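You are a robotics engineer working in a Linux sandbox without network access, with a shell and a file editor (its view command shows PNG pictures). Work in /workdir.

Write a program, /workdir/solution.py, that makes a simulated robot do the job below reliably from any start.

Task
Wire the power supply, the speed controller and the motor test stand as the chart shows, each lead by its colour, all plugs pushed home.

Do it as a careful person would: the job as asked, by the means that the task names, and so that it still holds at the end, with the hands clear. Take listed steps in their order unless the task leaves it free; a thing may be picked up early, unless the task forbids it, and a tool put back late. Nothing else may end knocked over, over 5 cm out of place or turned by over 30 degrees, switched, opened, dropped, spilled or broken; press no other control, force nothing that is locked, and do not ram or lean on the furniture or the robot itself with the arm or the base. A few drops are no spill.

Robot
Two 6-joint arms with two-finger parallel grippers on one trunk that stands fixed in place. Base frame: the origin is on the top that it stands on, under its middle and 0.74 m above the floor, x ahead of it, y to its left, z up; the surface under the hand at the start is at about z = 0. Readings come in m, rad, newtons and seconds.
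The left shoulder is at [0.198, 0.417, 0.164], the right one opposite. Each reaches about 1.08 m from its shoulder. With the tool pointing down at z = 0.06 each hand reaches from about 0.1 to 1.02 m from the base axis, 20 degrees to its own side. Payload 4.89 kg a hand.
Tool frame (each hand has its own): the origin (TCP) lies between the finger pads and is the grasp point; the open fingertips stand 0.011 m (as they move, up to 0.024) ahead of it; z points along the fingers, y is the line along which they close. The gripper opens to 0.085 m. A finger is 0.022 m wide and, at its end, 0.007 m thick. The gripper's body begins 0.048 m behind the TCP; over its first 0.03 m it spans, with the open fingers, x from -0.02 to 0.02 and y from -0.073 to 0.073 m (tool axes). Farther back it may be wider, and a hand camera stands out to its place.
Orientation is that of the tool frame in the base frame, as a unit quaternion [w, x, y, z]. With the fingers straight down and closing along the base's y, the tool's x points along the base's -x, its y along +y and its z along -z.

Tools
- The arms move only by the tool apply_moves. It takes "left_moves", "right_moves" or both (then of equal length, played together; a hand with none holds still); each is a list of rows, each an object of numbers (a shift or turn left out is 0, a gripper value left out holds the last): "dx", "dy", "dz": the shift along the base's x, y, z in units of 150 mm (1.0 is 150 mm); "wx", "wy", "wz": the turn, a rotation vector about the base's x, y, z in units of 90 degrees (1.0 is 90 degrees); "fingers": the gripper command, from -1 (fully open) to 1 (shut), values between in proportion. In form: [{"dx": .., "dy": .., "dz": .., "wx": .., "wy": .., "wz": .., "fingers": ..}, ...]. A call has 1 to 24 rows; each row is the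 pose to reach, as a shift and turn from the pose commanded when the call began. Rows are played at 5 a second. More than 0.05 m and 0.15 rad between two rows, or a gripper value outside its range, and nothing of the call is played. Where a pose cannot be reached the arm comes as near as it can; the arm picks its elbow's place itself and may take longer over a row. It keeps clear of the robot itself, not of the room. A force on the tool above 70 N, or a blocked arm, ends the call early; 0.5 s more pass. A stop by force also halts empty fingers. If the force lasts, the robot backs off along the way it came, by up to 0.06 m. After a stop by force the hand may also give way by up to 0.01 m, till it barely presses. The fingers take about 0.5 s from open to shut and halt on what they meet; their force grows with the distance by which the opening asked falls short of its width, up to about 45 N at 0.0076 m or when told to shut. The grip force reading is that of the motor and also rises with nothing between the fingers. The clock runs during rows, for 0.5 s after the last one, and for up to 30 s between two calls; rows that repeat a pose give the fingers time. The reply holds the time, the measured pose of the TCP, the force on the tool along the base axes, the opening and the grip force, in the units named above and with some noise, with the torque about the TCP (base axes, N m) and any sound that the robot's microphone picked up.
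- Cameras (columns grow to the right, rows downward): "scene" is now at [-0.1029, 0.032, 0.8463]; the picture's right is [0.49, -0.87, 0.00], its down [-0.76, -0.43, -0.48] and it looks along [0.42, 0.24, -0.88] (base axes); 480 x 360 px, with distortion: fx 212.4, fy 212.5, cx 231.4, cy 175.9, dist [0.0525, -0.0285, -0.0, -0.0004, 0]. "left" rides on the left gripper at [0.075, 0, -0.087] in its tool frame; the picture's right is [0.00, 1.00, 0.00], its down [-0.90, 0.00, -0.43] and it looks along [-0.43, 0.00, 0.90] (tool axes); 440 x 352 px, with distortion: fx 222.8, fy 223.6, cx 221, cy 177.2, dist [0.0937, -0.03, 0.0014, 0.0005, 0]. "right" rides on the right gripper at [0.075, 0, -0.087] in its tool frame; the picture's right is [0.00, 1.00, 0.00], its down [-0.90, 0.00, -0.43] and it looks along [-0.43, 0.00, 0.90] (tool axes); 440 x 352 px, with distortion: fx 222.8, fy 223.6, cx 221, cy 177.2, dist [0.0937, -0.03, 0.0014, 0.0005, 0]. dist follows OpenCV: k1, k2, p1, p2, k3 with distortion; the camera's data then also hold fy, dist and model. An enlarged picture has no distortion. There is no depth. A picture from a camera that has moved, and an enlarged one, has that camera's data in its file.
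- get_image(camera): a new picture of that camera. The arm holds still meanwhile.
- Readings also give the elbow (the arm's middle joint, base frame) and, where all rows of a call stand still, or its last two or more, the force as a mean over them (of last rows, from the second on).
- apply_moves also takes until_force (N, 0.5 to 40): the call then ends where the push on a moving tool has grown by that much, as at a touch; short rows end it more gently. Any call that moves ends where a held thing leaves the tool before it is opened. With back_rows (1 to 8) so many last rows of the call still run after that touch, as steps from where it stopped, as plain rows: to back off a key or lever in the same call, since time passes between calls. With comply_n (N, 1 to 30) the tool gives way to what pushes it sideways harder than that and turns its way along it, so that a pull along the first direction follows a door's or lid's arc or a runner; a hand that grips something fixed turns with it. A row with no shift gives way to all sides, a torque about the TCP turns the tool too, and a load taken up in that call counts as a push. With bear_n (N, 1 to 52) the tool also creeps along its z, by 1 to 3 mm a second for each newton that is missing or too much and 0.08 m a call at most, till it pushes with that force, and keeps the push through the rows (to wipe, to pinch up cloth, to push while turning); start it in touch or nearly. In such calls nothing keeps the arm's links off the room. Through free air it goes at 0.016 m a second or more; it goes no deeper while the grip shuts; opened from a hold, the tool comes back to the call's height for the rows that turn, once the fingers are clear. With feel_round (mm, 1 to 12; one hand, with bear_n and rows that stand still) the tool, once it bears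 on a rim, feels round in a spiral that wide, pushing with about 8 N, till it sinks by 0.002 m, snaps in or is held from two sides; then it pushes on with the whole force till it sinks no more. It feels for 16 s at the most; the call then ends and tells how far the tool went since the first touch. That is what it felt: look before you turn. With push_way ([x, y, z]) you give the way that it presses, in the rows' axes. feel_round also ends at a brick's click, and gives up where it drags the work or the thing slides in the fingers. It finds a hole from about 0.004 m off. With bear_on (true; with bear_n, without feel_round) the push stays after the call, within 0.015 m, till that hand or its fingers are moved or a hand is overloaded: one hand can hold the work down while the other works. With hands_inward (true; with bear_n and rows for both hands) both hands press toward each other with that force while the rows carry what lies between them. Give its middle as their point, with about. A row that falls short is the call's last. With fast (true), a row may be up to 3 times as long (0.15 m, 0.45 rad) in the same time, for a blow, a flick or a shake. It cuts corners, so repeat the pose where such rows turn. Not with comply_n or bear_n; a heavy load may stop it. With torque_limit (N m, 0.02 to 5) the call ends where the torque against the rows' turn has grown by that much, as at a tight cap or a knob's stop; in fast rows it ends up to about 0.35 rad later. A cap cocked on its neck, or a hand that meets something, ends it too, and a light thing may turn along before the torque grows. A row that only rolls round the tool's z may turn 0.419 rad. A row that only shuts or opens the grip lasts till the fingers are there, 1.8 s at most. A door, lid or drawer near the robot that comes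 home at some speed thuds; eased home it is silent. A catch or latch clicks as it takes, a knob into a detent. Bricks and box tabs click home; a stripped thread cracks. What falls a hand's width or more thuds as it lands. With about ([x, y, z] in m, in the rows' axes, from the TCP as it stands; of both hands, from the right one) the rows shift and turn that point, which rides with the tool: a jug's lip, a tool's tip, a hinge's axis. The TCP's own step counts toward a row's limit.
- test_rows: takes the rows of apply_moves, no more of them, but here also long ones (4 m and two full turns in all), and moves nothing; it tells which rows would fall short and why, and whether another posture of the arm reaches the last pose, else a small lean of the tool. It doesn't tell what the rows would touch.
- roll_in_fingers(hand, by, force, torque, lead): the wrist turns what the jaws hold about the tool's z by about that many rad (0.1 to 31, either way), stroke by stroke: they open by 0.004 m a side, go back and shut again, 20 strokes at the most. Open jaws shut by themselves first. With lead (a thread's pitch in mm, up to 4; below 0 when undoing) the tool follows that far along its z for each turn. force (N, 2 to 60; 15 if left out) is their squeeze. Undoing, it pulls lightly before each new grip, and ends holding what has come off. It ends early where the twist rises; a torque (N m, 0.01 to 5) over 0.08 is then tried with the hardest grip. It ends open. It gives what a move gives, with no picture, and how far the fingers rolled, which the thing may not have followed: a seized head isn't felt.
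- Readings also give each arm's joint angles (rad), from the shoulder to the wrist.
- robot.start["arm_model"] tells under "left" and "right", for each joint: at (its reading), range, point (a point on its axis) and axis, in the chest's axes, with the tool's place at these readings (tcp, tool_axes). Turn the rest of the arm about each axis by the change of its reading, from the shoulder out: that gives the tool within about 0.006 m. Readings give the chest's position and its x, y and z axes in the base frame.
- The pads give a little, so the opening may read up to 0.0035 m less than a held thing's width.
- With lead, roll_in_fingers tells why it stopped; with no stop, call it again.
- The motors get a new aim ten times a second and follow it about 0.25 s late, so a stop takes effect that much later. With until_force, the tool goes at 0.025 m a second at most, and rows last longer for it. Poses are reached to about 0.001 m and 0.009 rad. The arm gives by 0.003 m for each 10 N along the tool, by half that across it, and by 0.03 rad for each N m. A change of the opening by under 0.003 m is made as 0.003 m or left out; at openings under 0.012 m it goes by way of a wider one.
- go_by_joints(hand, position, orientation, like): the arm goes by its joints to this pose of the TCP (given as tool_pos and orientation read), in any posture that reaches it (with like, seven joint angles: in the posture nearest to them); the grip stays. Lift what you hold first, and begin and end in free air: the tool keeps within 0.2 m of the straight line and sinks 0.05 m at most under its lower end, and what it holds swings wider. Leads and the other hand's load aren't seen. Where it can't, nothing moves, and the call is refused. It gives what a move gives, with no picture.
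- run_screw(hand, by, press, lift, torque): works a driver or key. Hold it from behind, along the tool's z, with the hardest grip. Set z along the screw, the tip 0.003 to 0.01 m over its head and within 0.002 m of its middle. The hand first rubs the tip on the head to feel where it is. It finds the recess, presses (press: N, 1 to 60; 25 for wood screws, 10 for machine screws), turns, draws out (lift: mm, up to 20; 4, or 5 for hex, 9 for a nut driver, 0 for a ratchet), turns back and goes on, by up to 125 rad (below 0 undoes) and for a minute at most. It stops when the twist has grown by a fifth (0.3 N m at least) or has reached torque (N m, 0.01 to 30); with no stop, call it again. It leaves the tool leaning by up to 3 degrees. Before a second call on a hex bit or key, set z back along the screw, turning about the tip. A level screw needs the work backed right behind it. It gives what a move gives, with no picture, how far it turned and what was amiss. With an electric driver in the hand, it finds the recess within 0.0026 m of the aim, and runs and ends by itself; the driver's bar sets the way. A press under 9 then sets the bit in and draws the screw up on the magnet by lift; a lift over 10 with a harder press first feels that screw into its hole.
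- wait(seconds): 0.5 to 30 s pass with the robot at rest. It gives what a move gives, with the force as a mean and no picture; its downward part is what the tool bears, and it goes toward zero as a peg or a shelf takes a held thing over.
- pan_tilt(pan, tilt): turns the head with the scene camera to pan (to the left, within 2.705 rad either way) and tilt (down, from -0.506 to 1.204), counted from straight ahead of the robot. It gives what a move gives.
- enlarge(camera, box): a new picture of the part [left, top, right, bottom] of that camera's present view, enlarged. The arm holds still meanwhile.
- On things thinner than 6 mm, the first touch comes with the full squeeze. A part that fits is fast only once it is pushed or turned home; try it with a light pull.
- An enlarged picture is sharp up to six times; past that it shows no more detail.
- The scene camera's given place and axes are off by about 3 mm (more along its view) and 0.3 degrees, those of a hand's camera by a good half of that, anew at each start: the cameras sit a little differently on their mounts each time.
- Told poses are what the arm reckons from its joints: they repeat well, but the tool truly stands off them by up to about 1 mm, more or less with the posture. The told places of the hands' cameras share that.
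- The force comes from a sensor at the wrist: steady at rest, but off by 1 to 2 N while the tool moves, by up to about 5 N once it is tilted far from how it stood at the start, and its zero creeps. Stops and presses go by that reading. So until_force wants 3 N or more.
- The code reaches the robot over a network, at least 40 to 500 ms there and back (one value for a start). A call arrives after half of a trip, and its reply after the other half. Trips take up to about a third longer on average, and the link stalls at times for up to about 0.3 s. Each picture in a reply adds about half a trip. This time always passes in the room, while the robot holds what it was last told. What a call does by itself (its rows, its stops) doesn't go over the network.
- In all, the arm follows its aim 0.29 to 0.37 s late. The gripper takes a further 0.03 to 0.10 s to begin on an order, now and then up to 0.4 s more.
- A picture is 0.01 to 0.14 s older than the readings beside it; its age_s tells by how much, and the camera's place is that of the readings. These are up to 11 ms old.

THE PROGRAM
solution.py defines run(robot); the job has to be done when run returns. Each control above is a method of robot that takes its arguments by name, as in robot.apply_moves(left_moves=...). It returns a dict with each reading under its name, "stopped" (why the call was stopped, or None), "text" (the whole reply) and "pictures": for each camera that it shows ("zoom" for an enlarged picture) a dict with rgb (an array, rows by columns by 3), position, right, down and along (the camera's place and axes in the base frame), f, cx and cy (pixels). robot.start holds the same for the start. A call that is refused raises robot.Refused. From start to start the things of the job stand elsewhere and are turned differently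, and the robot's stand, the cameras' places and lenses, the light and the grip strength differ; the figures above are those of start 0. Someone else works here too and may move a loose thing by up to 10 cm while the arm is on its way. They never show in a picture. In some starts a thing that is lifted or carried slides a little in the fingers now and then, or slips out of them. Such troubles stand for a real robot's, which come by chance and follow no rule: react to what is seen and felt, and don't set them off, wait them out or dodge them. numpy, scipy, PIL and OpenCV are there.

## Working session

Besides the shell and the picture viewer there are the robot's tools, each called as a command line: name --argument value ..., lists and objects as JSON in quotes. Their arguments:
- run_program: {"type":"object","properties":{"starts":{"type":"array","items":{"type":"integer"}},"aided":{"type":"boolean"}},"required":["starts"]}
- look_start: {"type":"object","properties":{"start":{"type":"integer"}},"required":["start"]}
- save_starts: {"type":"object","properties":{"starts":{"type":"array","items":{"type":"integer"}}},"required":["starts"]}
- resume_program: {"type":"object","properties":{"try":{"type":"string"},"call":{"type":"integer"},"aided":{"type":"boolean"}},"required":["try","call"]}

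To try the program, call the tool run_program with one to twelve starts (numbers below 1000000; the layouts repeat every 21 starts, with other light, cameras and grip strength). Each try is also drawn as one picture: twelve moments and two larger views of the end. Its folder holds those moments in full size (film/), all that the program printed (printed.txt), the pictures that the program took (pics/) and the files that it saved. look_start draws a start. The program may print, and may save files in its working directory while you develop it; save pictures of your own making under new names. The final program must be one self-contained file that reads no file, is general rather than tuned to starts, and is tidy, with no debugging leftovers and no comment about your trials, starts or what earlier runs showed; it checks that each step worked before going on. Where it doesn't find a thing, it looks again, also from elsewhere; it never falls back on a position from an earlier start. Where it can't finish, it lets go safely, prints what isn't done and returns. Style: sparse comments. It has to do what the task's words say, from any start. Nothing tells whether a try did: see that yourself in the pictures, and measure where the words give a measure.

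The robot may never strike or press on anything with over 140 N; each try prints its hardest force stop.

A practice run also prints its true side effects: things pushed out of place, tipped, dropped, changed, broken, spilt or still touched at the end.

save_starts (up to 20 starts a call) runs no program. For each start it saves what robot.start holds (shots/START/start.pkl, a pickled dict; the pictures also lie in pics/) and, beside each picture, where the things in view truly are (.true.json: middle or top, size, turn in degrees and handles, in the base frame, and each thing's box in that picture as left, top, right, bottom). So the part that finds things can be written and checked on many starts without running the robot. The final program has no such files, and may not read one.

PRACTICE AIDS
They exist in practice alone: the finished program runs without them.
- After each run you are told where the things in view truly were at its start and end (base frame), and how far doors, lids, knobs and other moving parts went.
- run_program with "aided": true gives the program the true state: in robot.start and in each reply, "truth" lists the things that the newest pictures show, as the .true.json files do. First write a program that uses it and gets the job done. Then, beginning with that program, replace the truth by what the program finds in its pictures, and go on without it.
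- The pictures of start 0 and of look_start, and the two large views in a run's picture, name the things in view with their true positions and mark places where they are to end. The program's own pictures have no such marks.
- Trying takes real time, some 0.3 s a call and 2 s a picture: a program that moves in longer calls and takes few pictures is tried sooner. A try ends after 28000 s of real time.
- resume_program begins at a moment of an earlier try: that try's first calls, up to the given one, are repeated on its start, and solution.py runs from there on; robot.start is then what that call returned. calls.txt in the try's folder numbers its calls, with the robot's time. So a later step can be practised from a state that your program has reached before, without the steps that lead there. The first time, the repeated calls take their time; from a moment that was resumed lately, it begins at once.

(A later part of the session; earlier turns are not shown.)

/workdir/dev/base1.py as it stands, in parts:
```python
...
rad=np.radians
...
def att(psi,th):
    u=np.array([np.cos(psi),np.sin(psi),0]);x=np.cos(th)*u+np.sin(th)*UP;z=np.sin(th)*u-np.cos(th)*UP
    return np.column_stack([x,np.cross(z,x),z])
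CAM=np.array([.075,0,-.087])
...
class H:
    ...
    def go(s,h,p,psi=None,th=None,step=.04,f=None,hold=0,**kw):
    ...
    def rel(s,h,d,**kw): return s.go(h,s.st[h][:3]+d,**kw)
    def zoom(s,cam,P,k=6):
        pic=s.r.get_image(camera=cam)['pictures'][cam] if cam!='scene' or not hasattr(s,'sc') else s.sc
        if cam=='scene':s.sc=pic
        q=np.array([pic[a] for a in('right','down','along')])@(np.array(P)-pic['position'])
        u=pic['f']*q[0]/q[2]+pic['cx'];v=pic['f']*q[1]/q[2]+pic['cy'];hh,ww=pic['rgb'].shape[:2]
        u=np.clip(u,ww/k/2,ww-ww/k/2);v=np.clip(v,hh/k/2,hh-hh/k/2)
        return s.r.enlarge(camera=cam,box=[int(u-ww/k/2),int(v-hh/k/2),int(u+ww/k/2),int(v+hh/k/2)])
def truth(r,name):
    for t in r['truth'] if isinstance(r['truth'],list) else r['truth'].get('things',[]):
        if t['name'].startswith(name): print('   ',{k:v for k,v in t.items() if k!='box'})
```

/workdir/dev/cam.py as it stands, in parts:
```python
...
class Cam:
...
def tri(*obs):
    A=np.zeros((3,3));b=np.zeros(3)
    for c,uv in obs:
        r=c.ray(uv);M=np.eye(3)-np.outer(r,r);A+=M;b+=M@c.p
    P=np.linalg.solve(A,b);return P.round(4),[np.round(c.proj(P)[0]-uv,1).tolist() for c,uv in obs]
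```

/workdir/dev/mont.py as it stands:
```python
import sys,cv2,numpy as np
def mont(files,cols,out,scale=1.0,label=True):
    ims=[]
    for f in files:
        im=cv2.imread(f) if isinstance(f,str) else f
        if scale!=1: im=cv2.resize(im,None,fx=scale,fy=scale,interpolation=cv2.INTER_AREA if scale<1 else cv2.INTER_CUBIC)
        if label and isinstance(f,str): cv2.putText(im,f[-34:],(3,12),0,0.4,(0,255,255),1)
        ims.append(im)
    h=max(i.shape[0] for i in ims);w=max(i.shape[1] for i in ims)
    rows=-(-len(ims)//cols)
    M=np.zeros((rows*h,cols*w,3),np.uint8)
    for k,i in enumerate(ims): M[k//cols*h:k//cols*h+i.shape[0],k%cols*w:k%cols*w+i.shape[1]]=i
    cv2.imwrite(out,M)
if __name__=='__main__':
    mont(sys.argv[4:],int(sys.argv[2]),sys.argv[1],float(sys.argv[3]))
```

View /workdir/dev/m1.png

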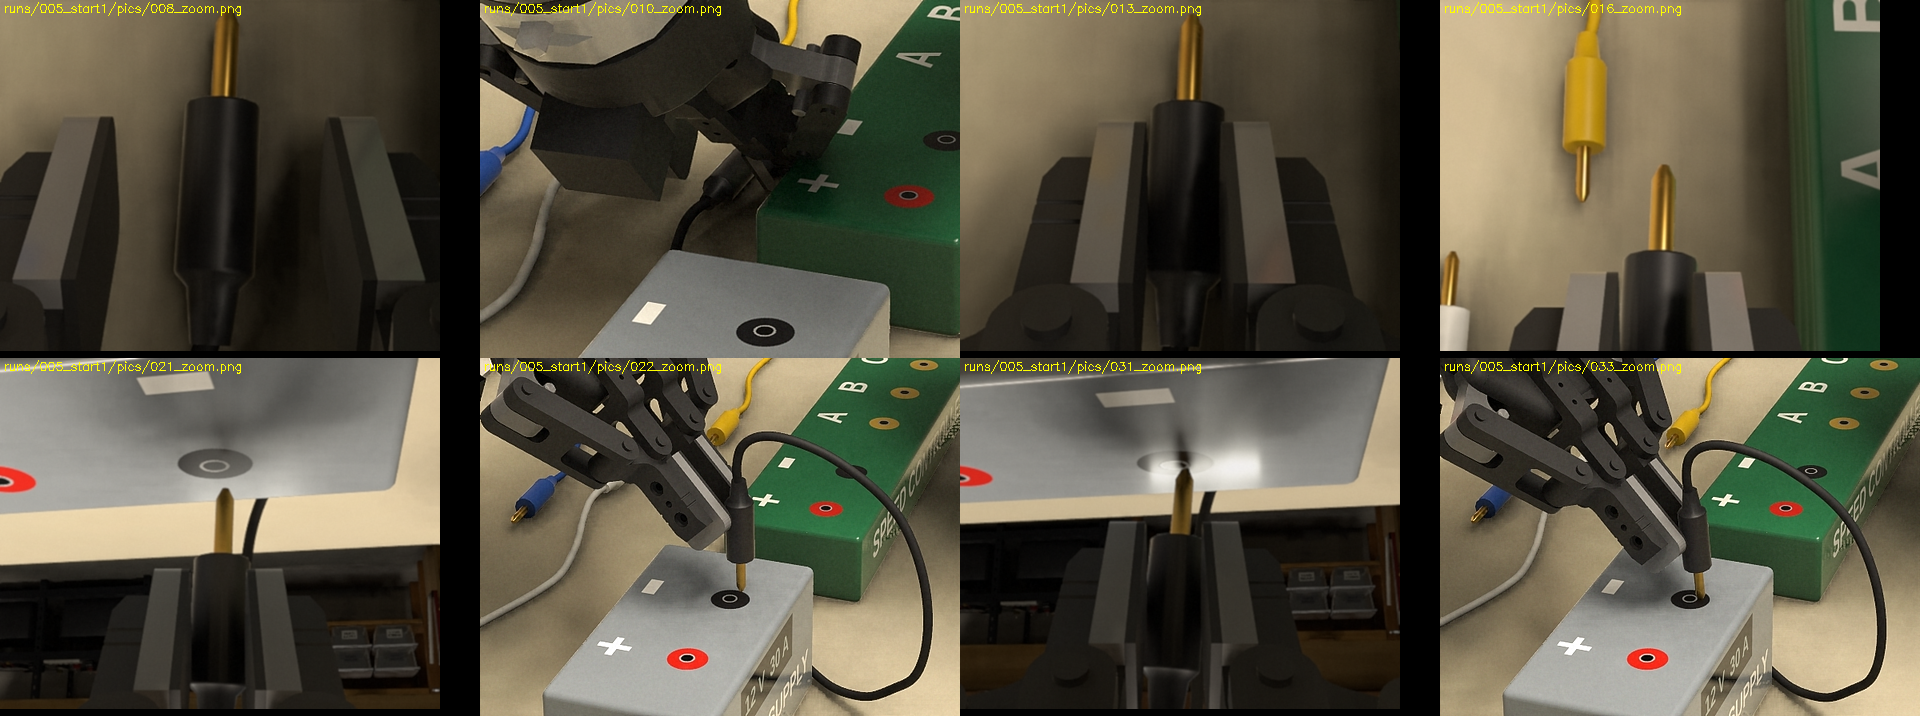

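```bash
cd /workdir; cat runs/005_start1/calls.txt | tr '\n' ';'; cd dev; python3 -c "
from cam import *
D='../runs/005_start1/pics/'
a,b=Cam(D+'021_zoom'),Cam(D+'022_zoom')
print('sock',tri((a,(214,466-358)),(b,(730-480,598-358))))
print('tip',tri((a,(225,488-358)),(b,(741-480,591-358))))
print('barrel',tri((a,(222,556-358)),(b,(741-480,561-358))))
print(a.d)
"
```

```text
1 2.2 s apply_moves;2 4.2 s apply_moves;3 4.3 s get_image;4 4.4 s enlarge;5 5.8 s apply_moves;6 5.9 s get_image;7 6.0 s enlarge;8 6.1 s get_image;9 6.2 s enlarge;10 7.8 s apply_moves;11 7.9 s get_image;12 8.0 s enlarge;13 9.8 s apply_moves;14 9.9 s get_image;15 10.0 s enlarge;16 14.1 s apply_moves;17 16.5 s apply_moves;18 16.6 s get_image;19 16.6 s enlarge;20 16.7 s enlarge;21 18.0 s apply_moves;22 19.2 s apply_moves;23 20.5 s apply_moves;24 21.7 s apply_moves;25 22.9 s apply_moves;26 24.1 s apply_moves;27 24.2 s get_image;28 24.3 s enlarge;29 24.4 s enlarge;sock (array([0.2234, 0.5792, 0.061 ]), [[7.6, 9.4], [-3.7, 5.1]])
tip (array([0.2189, 0.5777, 0.0644]), [[6.9, 8.7], [-3.3, 5.0]])
barrel (array([0.218 , 0.5789, 0.0794]), [[5.6, 7.6], [-2.4, 4.3]])
{'position': [0.3569, 0.5552, 0.1178], 'right': [-0.1776, -0.9841, 0.0011], 'down': [-0.3263, 0.0599, 0.9434], 'along': [-0.9285, 0.1672, -0.3317], 'f': 673.2, 'cx': 221.4, 'cy': 156.8, 'age_s': 0.041}
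```

```bash
cd /workdir; cat dev/base1.py > solution.py; cat >> solution.py <<'E'
def run(robot):
    h=H(robot);L='left'
    h.st[L]=np.array([.2441,.5756,.1088,rad(350),-rad(45)]);h.cmd[L]=(h.st[L][:3].copy(),att(*h.st[L][3:]))
    S=np.array([.2234,.579,.061])
    P=h.st[L][:3]+[.0045,.0015,0]
    h.go(L,P,hold=1)
    h.zoom(L,S+[0,0,.012],5);h.zoom('scene',S+[0,0,.015],6)
    for i in range(9):
        h.rel(L,[0,0,-.003],hold=1)
        if h.last['left_wrist_force'][2]>22:break
    r=h.zoom(L,S+[0,0,.012],5);truth(r,'black b');h.zoom('scene',S+[0,0,.015],6)
    h.rel(L,[0,0,-.003],hold=1)
    r=h.zoom('scene',S+[0,0,.015],6);truth(r,'black b')
    for i in range(6):
        h.rel(L,[0,0,.004],hold=1)
    r=h.zoom('scene',S+[0,0,.015],6);truth(r,'black b')
E
```

```text
(no output)
```

resume_program --try "runs/005_start1" --call 17 --aided true

```text
start 1: the program ran to its end; ended at 35 s after 26 calls; force stops 0; side effects: black lead b is still touched; picture: runs/006_start1/film.png
truly, at the start (base frame, m): red test lead middle [0.412, 0.046, 0.003]; red banana plug middle [0.432, 0.218, 0.006], turned -6.0 degrees; red banana plug middle [0.391, -0.127, 0.006], turned -4.0 degrees; black test lead middle [0.311, 0.558, 0.003]; black banana plug middle [0.317, 0.732, 0.006], turned 0.0 degrees; black banana plug middle [0.307, 0.384, 0.006], turned 1.0 degrees; yellow test lead middle [0.333, 0.13, 0.003]; yellow banana plug middle [0.329, 0.304, 0.006], turned 2.0 degrees; yellow banana plug middle [0.337, -0.044, 0.006], turned 177.0 degrees; blue test lead middle [0.398, 0.249, 0.003]; blue banana plug middle [0.393, 0.423, 0.006], turned 3.0 degrees; blue banana plug middle [0.404, 0.076, 0.006], turned 4.0 degrees; white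 test lead middle [0.361, 0.545, 0.003]; white banana plug middle [0.361, 0.719, 0.006], turned 2.0 degrees; white banana plug middle [0.363, 0.371, 0.006], turned 3.0 degrees; wiring chart middle [0.596, 0.27, 0.133], turned -89.0 degrees
truly, at the end (base frame, m): red test lead middle [0.412, 0.046, 0.003]; red banana plug middle [0.432, 0.218, 0.006], turned -6.0 degrees; red banana plug middle [0.391, -0.127, 0.006], turned -4.0 degrees; black test lead middle [0.181, 0.567, 0.063]; black banana plug middle [0.268, 0.507, 0.006], turned 75.0 degrees; black banana plug middle [0.225, 0.581, 0.087], turned -18.0 degrees; yellow test lead middle [0.333, 0.13, 0.003]; yellow banana plug middle [0.329, 0.304, 0.006], turned 2.0 degrees; yellow banana plug middle [0.337, -0.044, 0.006], turned 177.0 degrees; blue test lead middle [0.398, 0.249, 0.003]; blue banana plug middle [0.393, 0.423, 0.006], turned 3.0 degrees; blue banana plug middle [0.404, 0.076, 0.006], turned 4.0 degrees; white test lead middle [0.361, 0.545, 0.003]; white banana plug middle [0.361, 0.719, 0.006], turned 2.0 degrees; white banana plug middle [0.363, 0.371, 0.006], turned 3.0 degrees; wiring chart middle [0.596, 0.27, 0.133], turned -89.0 degrees
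F [-0.6, -0.5, 6.6] w 0.012 40.2 j -0.702 2.442
left t=24.0 real 5.2 at [0.2487 0.5773 0.0941] err [0.1 0.2 3.3] [0.14 0.6  0.02] F [-1.5, -1.1, 10.6] w 0.012 39.7 j -0.7 2.443
left t=25.0 real 4.6 at [0.2487 0.5769 0.0922] err [ 0.1 -0.2  4.4] [0.16 0.81 0.03] F [-1.9, -1.9, 15.3] w 0.012 39.8 j -0.698 2.449
   TEXT ['heard: snap']
left t=26.1 real 5.4 at [0.2488 0.5768 0.0889] err [ 0.2 -0.3  4.1] [0.05 0.71 0.07] F [-1.7, -2.0, 11.9] w 0.0116 39.9 j -0.7 2.447
left t=27.1 real 4.9 at [0.2487 0.5768 0.0873] err [ 0.1 -0.3  5.5] [ 0.29  1.05 -0.01] F [-2.8, -2.7, 21.0] w 0.0116 39.6 j -0.696 2.454
    {'name': 'black banana plug', 'centre': [0.268, 0.507, 0.006], 'size': [0.012, 0.012, 0.052], 'yaw': 75.0, 'tilt': 90, 'foot_top_z': [-0.002, 0.015]}
    {'name': 'black banana plug', 'centre': [0.225, 0.58, 0.07], 'size': [0.012, 0.012, 0.052], 'yaw': -17.0, 'tilt': 1, 'foot_top_z': [0.044, 0.096]}
left t=28.6 real 4.5 at [0.2489 0.5767 0.0855] err [ 0.3 -0.4  6.7] [0.14 1.22 0.17] F [-2.0, -6.1, 25.2] w 0.0116 39.5 j -0.696 2.456
    {'name': 'black banana plug', 'centre': [0.268, 0.507, 0.006], 'size': [0.012, 0.012, 0.052], 'yaw': 75.0, 'tilt': 90, 'foot_top_z': [-0.002, 0.015]}
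    {'name': 'black banana plug', 'centre': [0.225, 0.58, 0.07], 'size': [0.012, 0.012, 0.052], 'yaw': -18.0, 'tilt': 1, 'foot_top_z': [0.044, 0.096]}
left t=29.7 real 5.0 at [0.2486 0.5767 0.0857] err [-0.  -0.4  2.9] [-0.11  0.62  0.01] F [-0.8, -4.3, 11.2] w 0.0116 39.9 j -0.7 2.445
left t=30.7 real 3.9 at [0.2481 0.5766 0.086 ] err [-0.5 -0.5 -0.8] [ 0.03 -0.16 -0.08] F [0.9, 1.2, -4.2] w 0.0116 39.8 j -0.703 2.435
left t=31.7 real 4.9 at [0.2479 0.5767 0.0889] err [-0.7 -0.4 -1.9] [ 0.   -0.52 -0.08] F [2.9, 1.1, -12.1] w 0.0116 39.7 j -0.707 2.428
left t=32.8 real 4.7 at [0.2481 0.5768 0.094 ] err [-0.5 -0.3 -0.8] [-0.16  0.01  0.  ] F [-0.9, -0.7, -3.7] w 0.0116 39.4 j -0.703 2.435
   TEXT ['heard: pop']
left t=33.8 real 5.3 at [0.2482 0.5768 0.099 ] err [-0.4 -0.3  0.2] [-0.06 -0.   -0.04] F [0.7, 0.5, -1.6] w 0.0116 40.5 j -0.703 2.435
left t=34.8 real 5.0 at [0.2481 0.5766 0.1027] err [-0.5 -0.5 -0.1] [-0.06 -0.   -0.04] F [1.0, 0.9, -2.0] w 0.0116 40.4 j -0.703 2.435
    {'name': 'black banana plug', 'centre': [0.268, 0.507, 0.006], 'size': [0.012, 0.012, 0.052], 'yaw': 75.0, 'tilt': 90, 'foot_top_z': [-0.002, 0.014]}
    {'name': 'black banana plug', 'centre': [0.225, 0.581, 0.087], 'size': [0.012, 0.012, 0.052], 'yaw': -18.0, 'tilt': 1, 'foot_top_z': [0.061, 0.113]}
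```

```bash
cd /workdir; head -8 runs/006_start1/printed.txt | cut -c1-150; python3 dev/mont.py dev/m1.png 4 1 $(ls runs/006_start1/pics/*zoom.png | tail -6|head -4)
```

```text
left t=17.5 real 3.8 at [0.2479 0.5776 0.1091] err [-0.7  0.5  0.3] [-0.09  0.11 -0.14] F [0.9, 1.0, -1.9] w 0.012 40.0 j -0.705 2.433
left t=18.9 real 5.0 at [0.248  0.5779 0.1056] err [-0.6  0.8 -0.2] [-0.09  0.11 -0.14] F [1.2, 1.1, -1.1] w 0.012 39.8 j -0.705 2.433
left t=19.9 real 4.6 at [0.248  0.5778 0.1031] err [-0.6  0.7  0.3] [-0.08  0.21 -0.14] F [0.8, 0.7, -1.5] w 0.012 39.6 j -0.705 2.433
left t=20.9 real 4.8 at [0.2482 0.5776 0.1006] err [-0.4  0.5  0.8] [-0.07  0.36 -0.14] F [1.1, 1.0, 1.0] w 0.012 39.7 j -0.705 2.435
left t=21.9 real 4.7 at [0.2482 0.5774 0.098 ] err [-0.4  0.3  1.2] [-0.17  0.48 -0.09] F [0.2, 0.7, 2.5] w 0.012 39.7 j -0.703 2.436
left t=23.0 real 5.0 at [0.2482 0.5774 0.0957] err [-0.4  0.3  1.9] [-0.02  0.46 -0.03] F [-0.6, -0.5, 6.6] w 0.012 40.2 j -0.702 2.442
left t=24.0 real 5.2 at [0.2487 0.5773 0.0941] err [0.1 0.2 3.3] [0.14 0.6  0.02] F [-1.5, -1.1, 10.6] w 0.012 39.7 j -0.7 2.443
left t=25.0 real 4.6 at [0.2487 0.5769 0.0922] err [ 0.1 -0.2  4.4] [0.16 0.81 0.03] F [-1.9, -1.9, 15.3] w 0.012 39.8 j -0.698 2.449
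```

View /workdir/dev/m1.png

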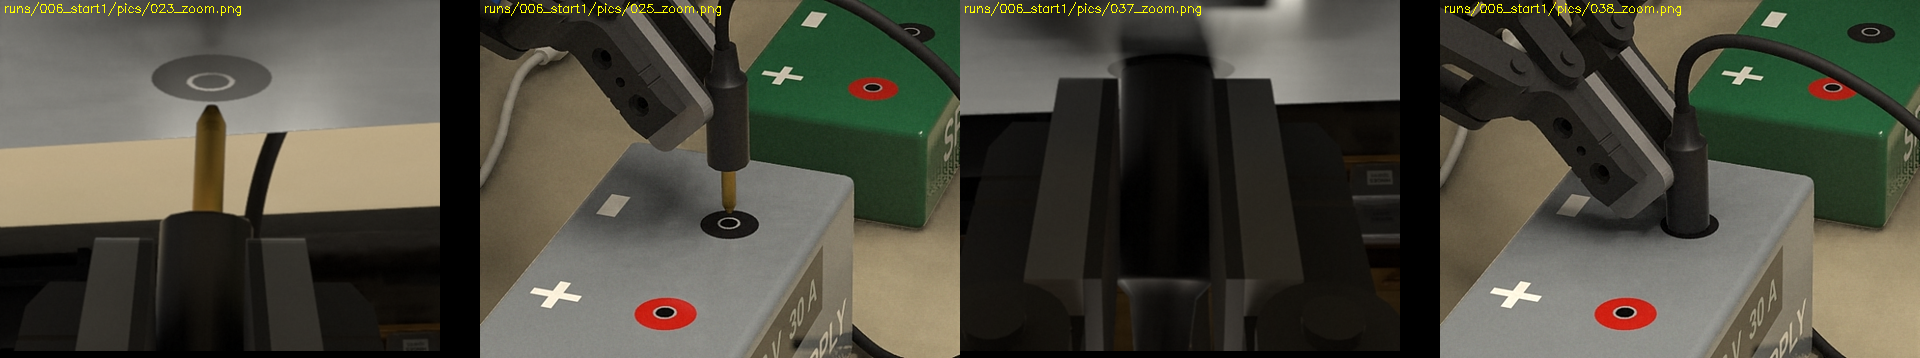

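```bash
cd /workdir; cat dev/base1.py > solution.py; cat >> solution.py <<'E'
def run(robot):
    h=H(robot);L='left'
    h.st[L]=np.array([.2441,.5756,.1088,rad(350),-rad(45)]);h.cmd[L]=(h.st[L][:3].copy(),att(*h.st[L][3:]))
    S=np.array([.2234,.579,.061])
    P=np.array([.2486,.5771,.1075])
    for d in ((0,1),(0,1.6),(0,2.2),(0,-1.6),(1.6,0),(-1.6,0),(2.4,0),(-2.4,0)):
        print('offset',d)
        Q=P+np.r_[d,0]/1000
        h.go(L,Q)
        h.go(L,Q-[0,0,.009],hold=1)
        if d in((0,2.2),(2.4,0),(-2.4,0)):h.zoom(L,S+[0,0,.005],6)
        h.go(L,Q)
    h.go(L,P+[.0025,.002,-.002])
    r=robot.apply_moves(left_moves=[{},{},{}],bear_n=20,feel_round=5,push_way=[0,0,-1])
    print(r['text'])
    r=h.zoom('scene',S+[0,0,.015],6);truth(r,'black b')
E
```

```text
(no output)
```

resume_program --try "runs/005_start1" --call 17 --aided true

```text
start 1: the program ran to its end; ended at 45 s after 34 calls; force stops 0; side effects: black lead b is still touched; picture: runs/007_start1/film.png
truly, at the start (base frame, m): red test lead middle [0.412, 0.046, 0.003]; red banana plug middle [0.432, 0.218, 0.006], turned -6.0 degrees; red banana plug middle [0.391, -0.127, 0.006], turned -4.0 degrees; black test lead middle [0.311, 0.558, 0.003]; black banana plug middle [0.317, 0.732, 0.006], turned 0.0 degrees; black banana plug middle [0.307, 0.384, 0.006], turned 1.0 degrees; yellow test lead middle [0.333, 0.13, 0.003]; yellow banana plug middle [0.329, 0.304, 0.006], turned 2.0 degrees; yellow banana plug middle [0.337, -0.044, 0.006], turned 177.0 degrees; blue test lead middle [0.398, 0.249, 0.003]; blue banana plug middle [0.393, 0.423, 0.006], turned 3.0 degrees; blue banana plug middle [0.404, 0.076, 0.006], turned 4.0 degrees; white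 test lead middle [0.361, 0.545, 0.003]; white banana plug middle [0.361, 0.719, 0.006], turned 2.0 degrees; white banana plug middle [0.363, 0.371, 0.006], turned 3.0 degrees; wiring chart middle [0.596, 0.27, 0.133], turned -89.0 degrees
truly, at the end (base frame, m): red test lead middle [0.412, 0.046, 0.003]; red banana plug middle [0.432, 0.218, 0.006], turned -6.0 degrees; red banana plug middle [0.391, -0.127, 0.006], turned -4.0 degrees; black test lead middle [0.181, 0.567, 0.056]; black banana plug middle [0.268, 0.507, 0.006], turned 75.0 degrees; black banana plug middle [0.225, 0.58, 0.07], turned -16.0 degrees; yellow test lead middle [0.333, 0.13, 0.003]; yellow banana plug middle [0.329, 0.304, 0.006], turned 2.0 degrees; yellow banana plug middle [0.337, -0.044, 0.006], turned 177.0 degrees; blue test lead middle [0.398, 0.249, 0.003]; blue banana plug middle [0.393, 0.423, 0.006], turned 3.0 degrees; blue banana plug middle [0.404, 0.076, 0.006], turned 4.0 degrees; white test lead middle [0.361, 0.545, 0.003]; white banana plug middle [0.361, 0.719, 0.006], turned 2.0 degrees; white banana plug middle [0.363, 0.371, 0.006], turned 3.0 degrees; wiring chart middle [0.596, 0.27, 0.133], turned -89.0 degrees
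eft t=32.8 real 4.7 at [0.2463 0.5772 0.1078] err [-0.7  0.1  0.3] [-0.07 -0.15 -0.03] F [1.3, 1.3, -2.0] w 0.012 39.6 j -0.709 2.429
offset (2.4, 0)
left t=33.6 real 4.6 at [0.2506 0.5776 0.1078] err [-0.4  0.5  0.3] [-0.06 -0.   -0.04] F [0.9, 1.3, -1.8] w 0.012 39.7 j -0.702 2.436
left t=34.7 real 6.0 at [0.2504 0.5771 0.0994] err [-0.6  0.   0.9] [-0.16  0.11  0.01] F [0.6, -0.3, 0.3] w 0.012 39.4 j -0.7 2.438
left t=35.7 real 5.1 at [0.2506 0.5772 0.1078] err [-0.4  0.1  0.3] [-0.07 -0.15 -0.03] F [0.9, 0.6, -2.2] w 0.012 40.2 j -0.702 2.436
offset (-2.4, 0)
left t=36.5 real 5.4 at [0.2463 0.5768 0.1075] err [ 0.1 -0.3  0. ] [ 0.05 -0.01 -0.08] F [1.3, 1.3, -2.2] w 0.012 40.1 j -0.707 2.429
left t=37.5 real 5.6 at [0.2469 0.5771 0.1036] err [0.7 0.  5.1] [ 0.01  0.82 -0.03] F [0.9, -1.1, 15.6] w 0.012 40.2 j -0.702 2.442
left t=38.6 real 5.1 at [0.2457 0.5769 0.1074] err [-0.5 -0.2 -0.1] [-0.07 -0.15 -0.03] F [1.2, 1.1, -2.0] w 0.012 39.6 j -0.709 2.429
left t=39.4 real 5.2 at [0.2511 0.5788 0.1055] err [ 0.  -0.3  0. ] [-0.06 -0.   -0.04] F [1.4, 0.7, -2.1] w 0.012 39.7 j -0.703 2.435
clock: 45.2
left_tool_pos: [0.2497, 0.5769, 0.0836]
left_orientation: [-0.029, 0.891, -0.064, -0.448]
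left_wrist_force: [0.9, 0.7, -0.4]
left_mean force: [0.78, -0.12, 7.76]
left_wrist_torque: [-0.22, 0.35, 0.18]
left_gripper_width: 0.0116
left_grasp_force: 39.8
left_joint angles: [-0.668, 0.105, 0.0, 2.3, 1.656, 2.187, 2.58]
left_elbow: [0.0988, 0.442, 0.5871]
right_tool_pos: [0.4654, 0.0914, 0.3256]
right_orientation: [0.0, -0.001, 1.0, 0.0]
right_wrist_force: [0.2, 0.2, 0.3]
right_mean force: [0.21, 0.11, 0.24]
right_wrist_torque: [-0.02, 0.02, 0.0]
right_gripper_width: 0.0852
right_grasp_force: 0.1
right_joint angles: [0.695, 0.353, 0.0, 1.206, 1.559, 1.571, 0.691]
right_elbow: [0.168, -0.3209, 0.5629]
left joints allow a turn about the tool's z of: [5.585, -0.349]
the left tool went since the first touch: [-0.0012, -0.0021, -0.0192]
chest position: [0.0, -0.0, 0.1641]
chest axes: [[1.0, 0.0, 0.0], [0.0, 1.0, 0.0], [0.0, 0.0, 1.0]]
heard: snap
stopped in row 3 (left hand): it sank and bears again, or is held from two sides; the commanded pose is now the measured one
    {'name': 'black banana plug', 'centre': [0.268, 0.507, 0.006], 'size': [0.012, 0.012, 0.052], 'yaw': 75.0, 'tilt': 90, 'foot_top_z': [-0.002, 0.015]}
    {'name': 'black banana plug', 'centre': [0.225, 0.58, 0.07], 'size': [0.012, 0.012, 0.052], 'yaw': -16.0, 'tilt': 1, 'foot_top_z': [0.044, 0.097]}
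```

```bash
cd /workdir; cut -c1-135 runs/007_start1/printed.txt | awk '/^offset/{print;n=0;next}{n++; if(n==2||n>4)print}' | grep -v '^right\|^chest'
```

```text
offset (0, 1)
left t=18.3 real 6.2 at [0.2481 0.5781 0.0999] err [-0.5  0.   1.4] [-0.03  0.36 -0.04] F [0.4, -0.3, 3.1] w 0.012 39.8 j -0.705 2.435
offset (0, 1.6)
left t=21.0 real 7.1 at [0.248  0.5784 0.0997] err [-0.6 -0.3  1.2] [-0.13  0.37  0.01] F [0.1, 0.3, 2.4] w 0.012 39.8 j -0.707 2.435
offset (0, 2.2)
left t=23.7 real 6.1 at [0.2482 0.5792 0.0998] err [-0.4 -0.1  1.3] [-0.15  0.22  0.01] F [0.5, 0.0, 3.2] w 0.012 39.2 j -0.709 2.433
offset (0, -1.6)
left t=26.5 real 6.3 at [0.2494 0.5766 0.1043] err [0.8 1.1 5.8] [-0.02  0.98 -0.14] F [-0.2, 0.3, 18.2] w 0.012 40.4 j -0.695 2.449
offset (1.6, 0)
left t=29.3 real 5.7 at [0.25   0.5776 0.0999] err [-0.2  0.5  1.4] [ 0.06  0.09 -0.08] F [0.7, 1.4, 1.5] w 0.012 39.7 j -0.702 2.438
offset (-1.6, 0)
left t=32.0 real 6.2 at [0.2475 0.5774 0.1035] err [0.5 0.3 5. ] [ 0.17  0.7  -0.23] F [1.5, -0.4, 16.7] w 0.012 40.2 j -0.702 2.443
offset (2.4, 0)
left t=34.7 real 6.0 at [0.2504 0.5771 0.0994] err [-0.6  0.   0.9] [-0.16  0.11  0.01] F [0.6, -0.3, 0.3] w 0.012 39.4 j -0.7 2.438
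offset (-2.4, 0)
left t=37.5 real 5.6 at [0.2469 0.5771 0.1036] err [0.7 0.  5.1] [ 0.01  0.82 -0.03] F [0.9, -1.1, 15.6] w 0.012 40.2 j -0.702 2.442
clock: 45.2
left_tool_pos: [0.2497, 0.5769, 0.0836]
left_orientation: [-0.029, 0.891, -0.064, -0.448]
left_wrist_force: [0.9, 0.7, -0.4]
left_mean force: [0.78, -0.12, 7.76]
left_wrist_torque: [-0.22, 0.35, 0.18]
left_gripper_width: 0.0116
left_grasp_force: 39.8
left_joint angles: [-0.668, 0.105, 0.0, 2.3, 1.656, 2.187, 2.58]
left_elbow: [0.0988, 0.442, 0.5871]
left joints allow a turn about the tool's z of: [5.585, -0.349]
the left tool went since the first touch: [-0.0012, -0.0021, -0.0192]
heard: snap
stopped in row 3 (left hand): it sank and bears again, or is held from two sides; the commanded pose is now the measured one
    {'name': 'black banana plug', 'centre': [0.268, 0.507, 0.006], 'size': [0.012, 0.012, 0.052], 'yaw': 75.0, 'tilt': 90, 'foot_top_z'
    {'name': 'black banana plug', 'centre': [0.225, 0.58, 0.07], 'size': [0.012, 0.012, 0.052], 'yaw': -16.0, 'tilt': 1, 'foot_top_z': 
```

```bash
cd /workdir; cat dev/base1.py > solution.py; cat >> solution.py <<'E'
def run(robot):
    h=H(robot);L='left'
    a=h.cmd['left'];b=h.cmd['right']
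    ks=np.arange(1,5)/4
    robot.apply_moves(left_moves=[dict(dz=float((.42-a[0][2])/.15*k)) for k in ks],right_moves=[dict(dz=float((.42-b[0][2])/.15*k)) for k in ks])
    for s in('left','right'):
        h.st[s][2]=.42;h.cmd[s]=(h.st[s][:3].copy(),h.cmd[s][1])
    h.go('right',[.35,-.36,.62],step=.048)
    def cam(c,psi=180,th=25.6):
        h.go(L,np.array(c)-att(rad(psi),rad(th))@CAM,rad(psi),rad(th),step=.048,hold=1)
        return robot.get_image(camera=L)['pictures'][L]
    def z(pic,P,k):
        q=np.array([pic[a] for a in('right','down','along')])@(np.array(P)-pic['position'])
        u=pic['f']*q[0]/q[2]+pic['cx'];v=pic['f']*q[1]/q[2]+pic['cy'];hh,ww=pic['rgb'].shape[:2]
        u=np.clip(u,ww/k/2,ww-ww/k/2);v=np.clip(v,hh/k/2,hh-hh/k/2)
        return robot.enlarge(camera=L,box=[int(u-ww/k/2),int(v-hh/k/2),int(u+ww/k/2),int(v+hh/k/2)])
    pic=cam([.36,.3,.52],th=20)
    im=pic['rgb'].astype(float);m=(im[...,1]>1.35*im[...,0])&(im[...,1]>1.15*im[...,2])&(im[...,1]>25);m[190:]=0
    v,u=np.nonzero(m);ray=pic['along']+pic['right']*(np.median(u)-pic['cx'])/pic['f']+pic['down']*(np.median(v)-pic['cy'])/pic['f']
    c=pic['position']+ray*(.04-pic['position'][2])/ray[2];print('ctrl',c);y=c[1]
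    pic=cam([.25,.27,.47],th=-20);z(pic,[.53,.27,.12],1.6)
    for dy,psi,socks in((.27,205,(.265,.06)),(-.0,180,(.265,.06,-.06,-.27)),(-.3,155,(-.06,-.27))):
        pic=cam([.40,y+dy,.44],psi,20)
        for s in socks:z(pic,[.225,y+s,.04],4)
        for s in(-.14,.14):z(pic,[.36,y+dy+s,0],2.4)
E
```

```text
(no output)
```

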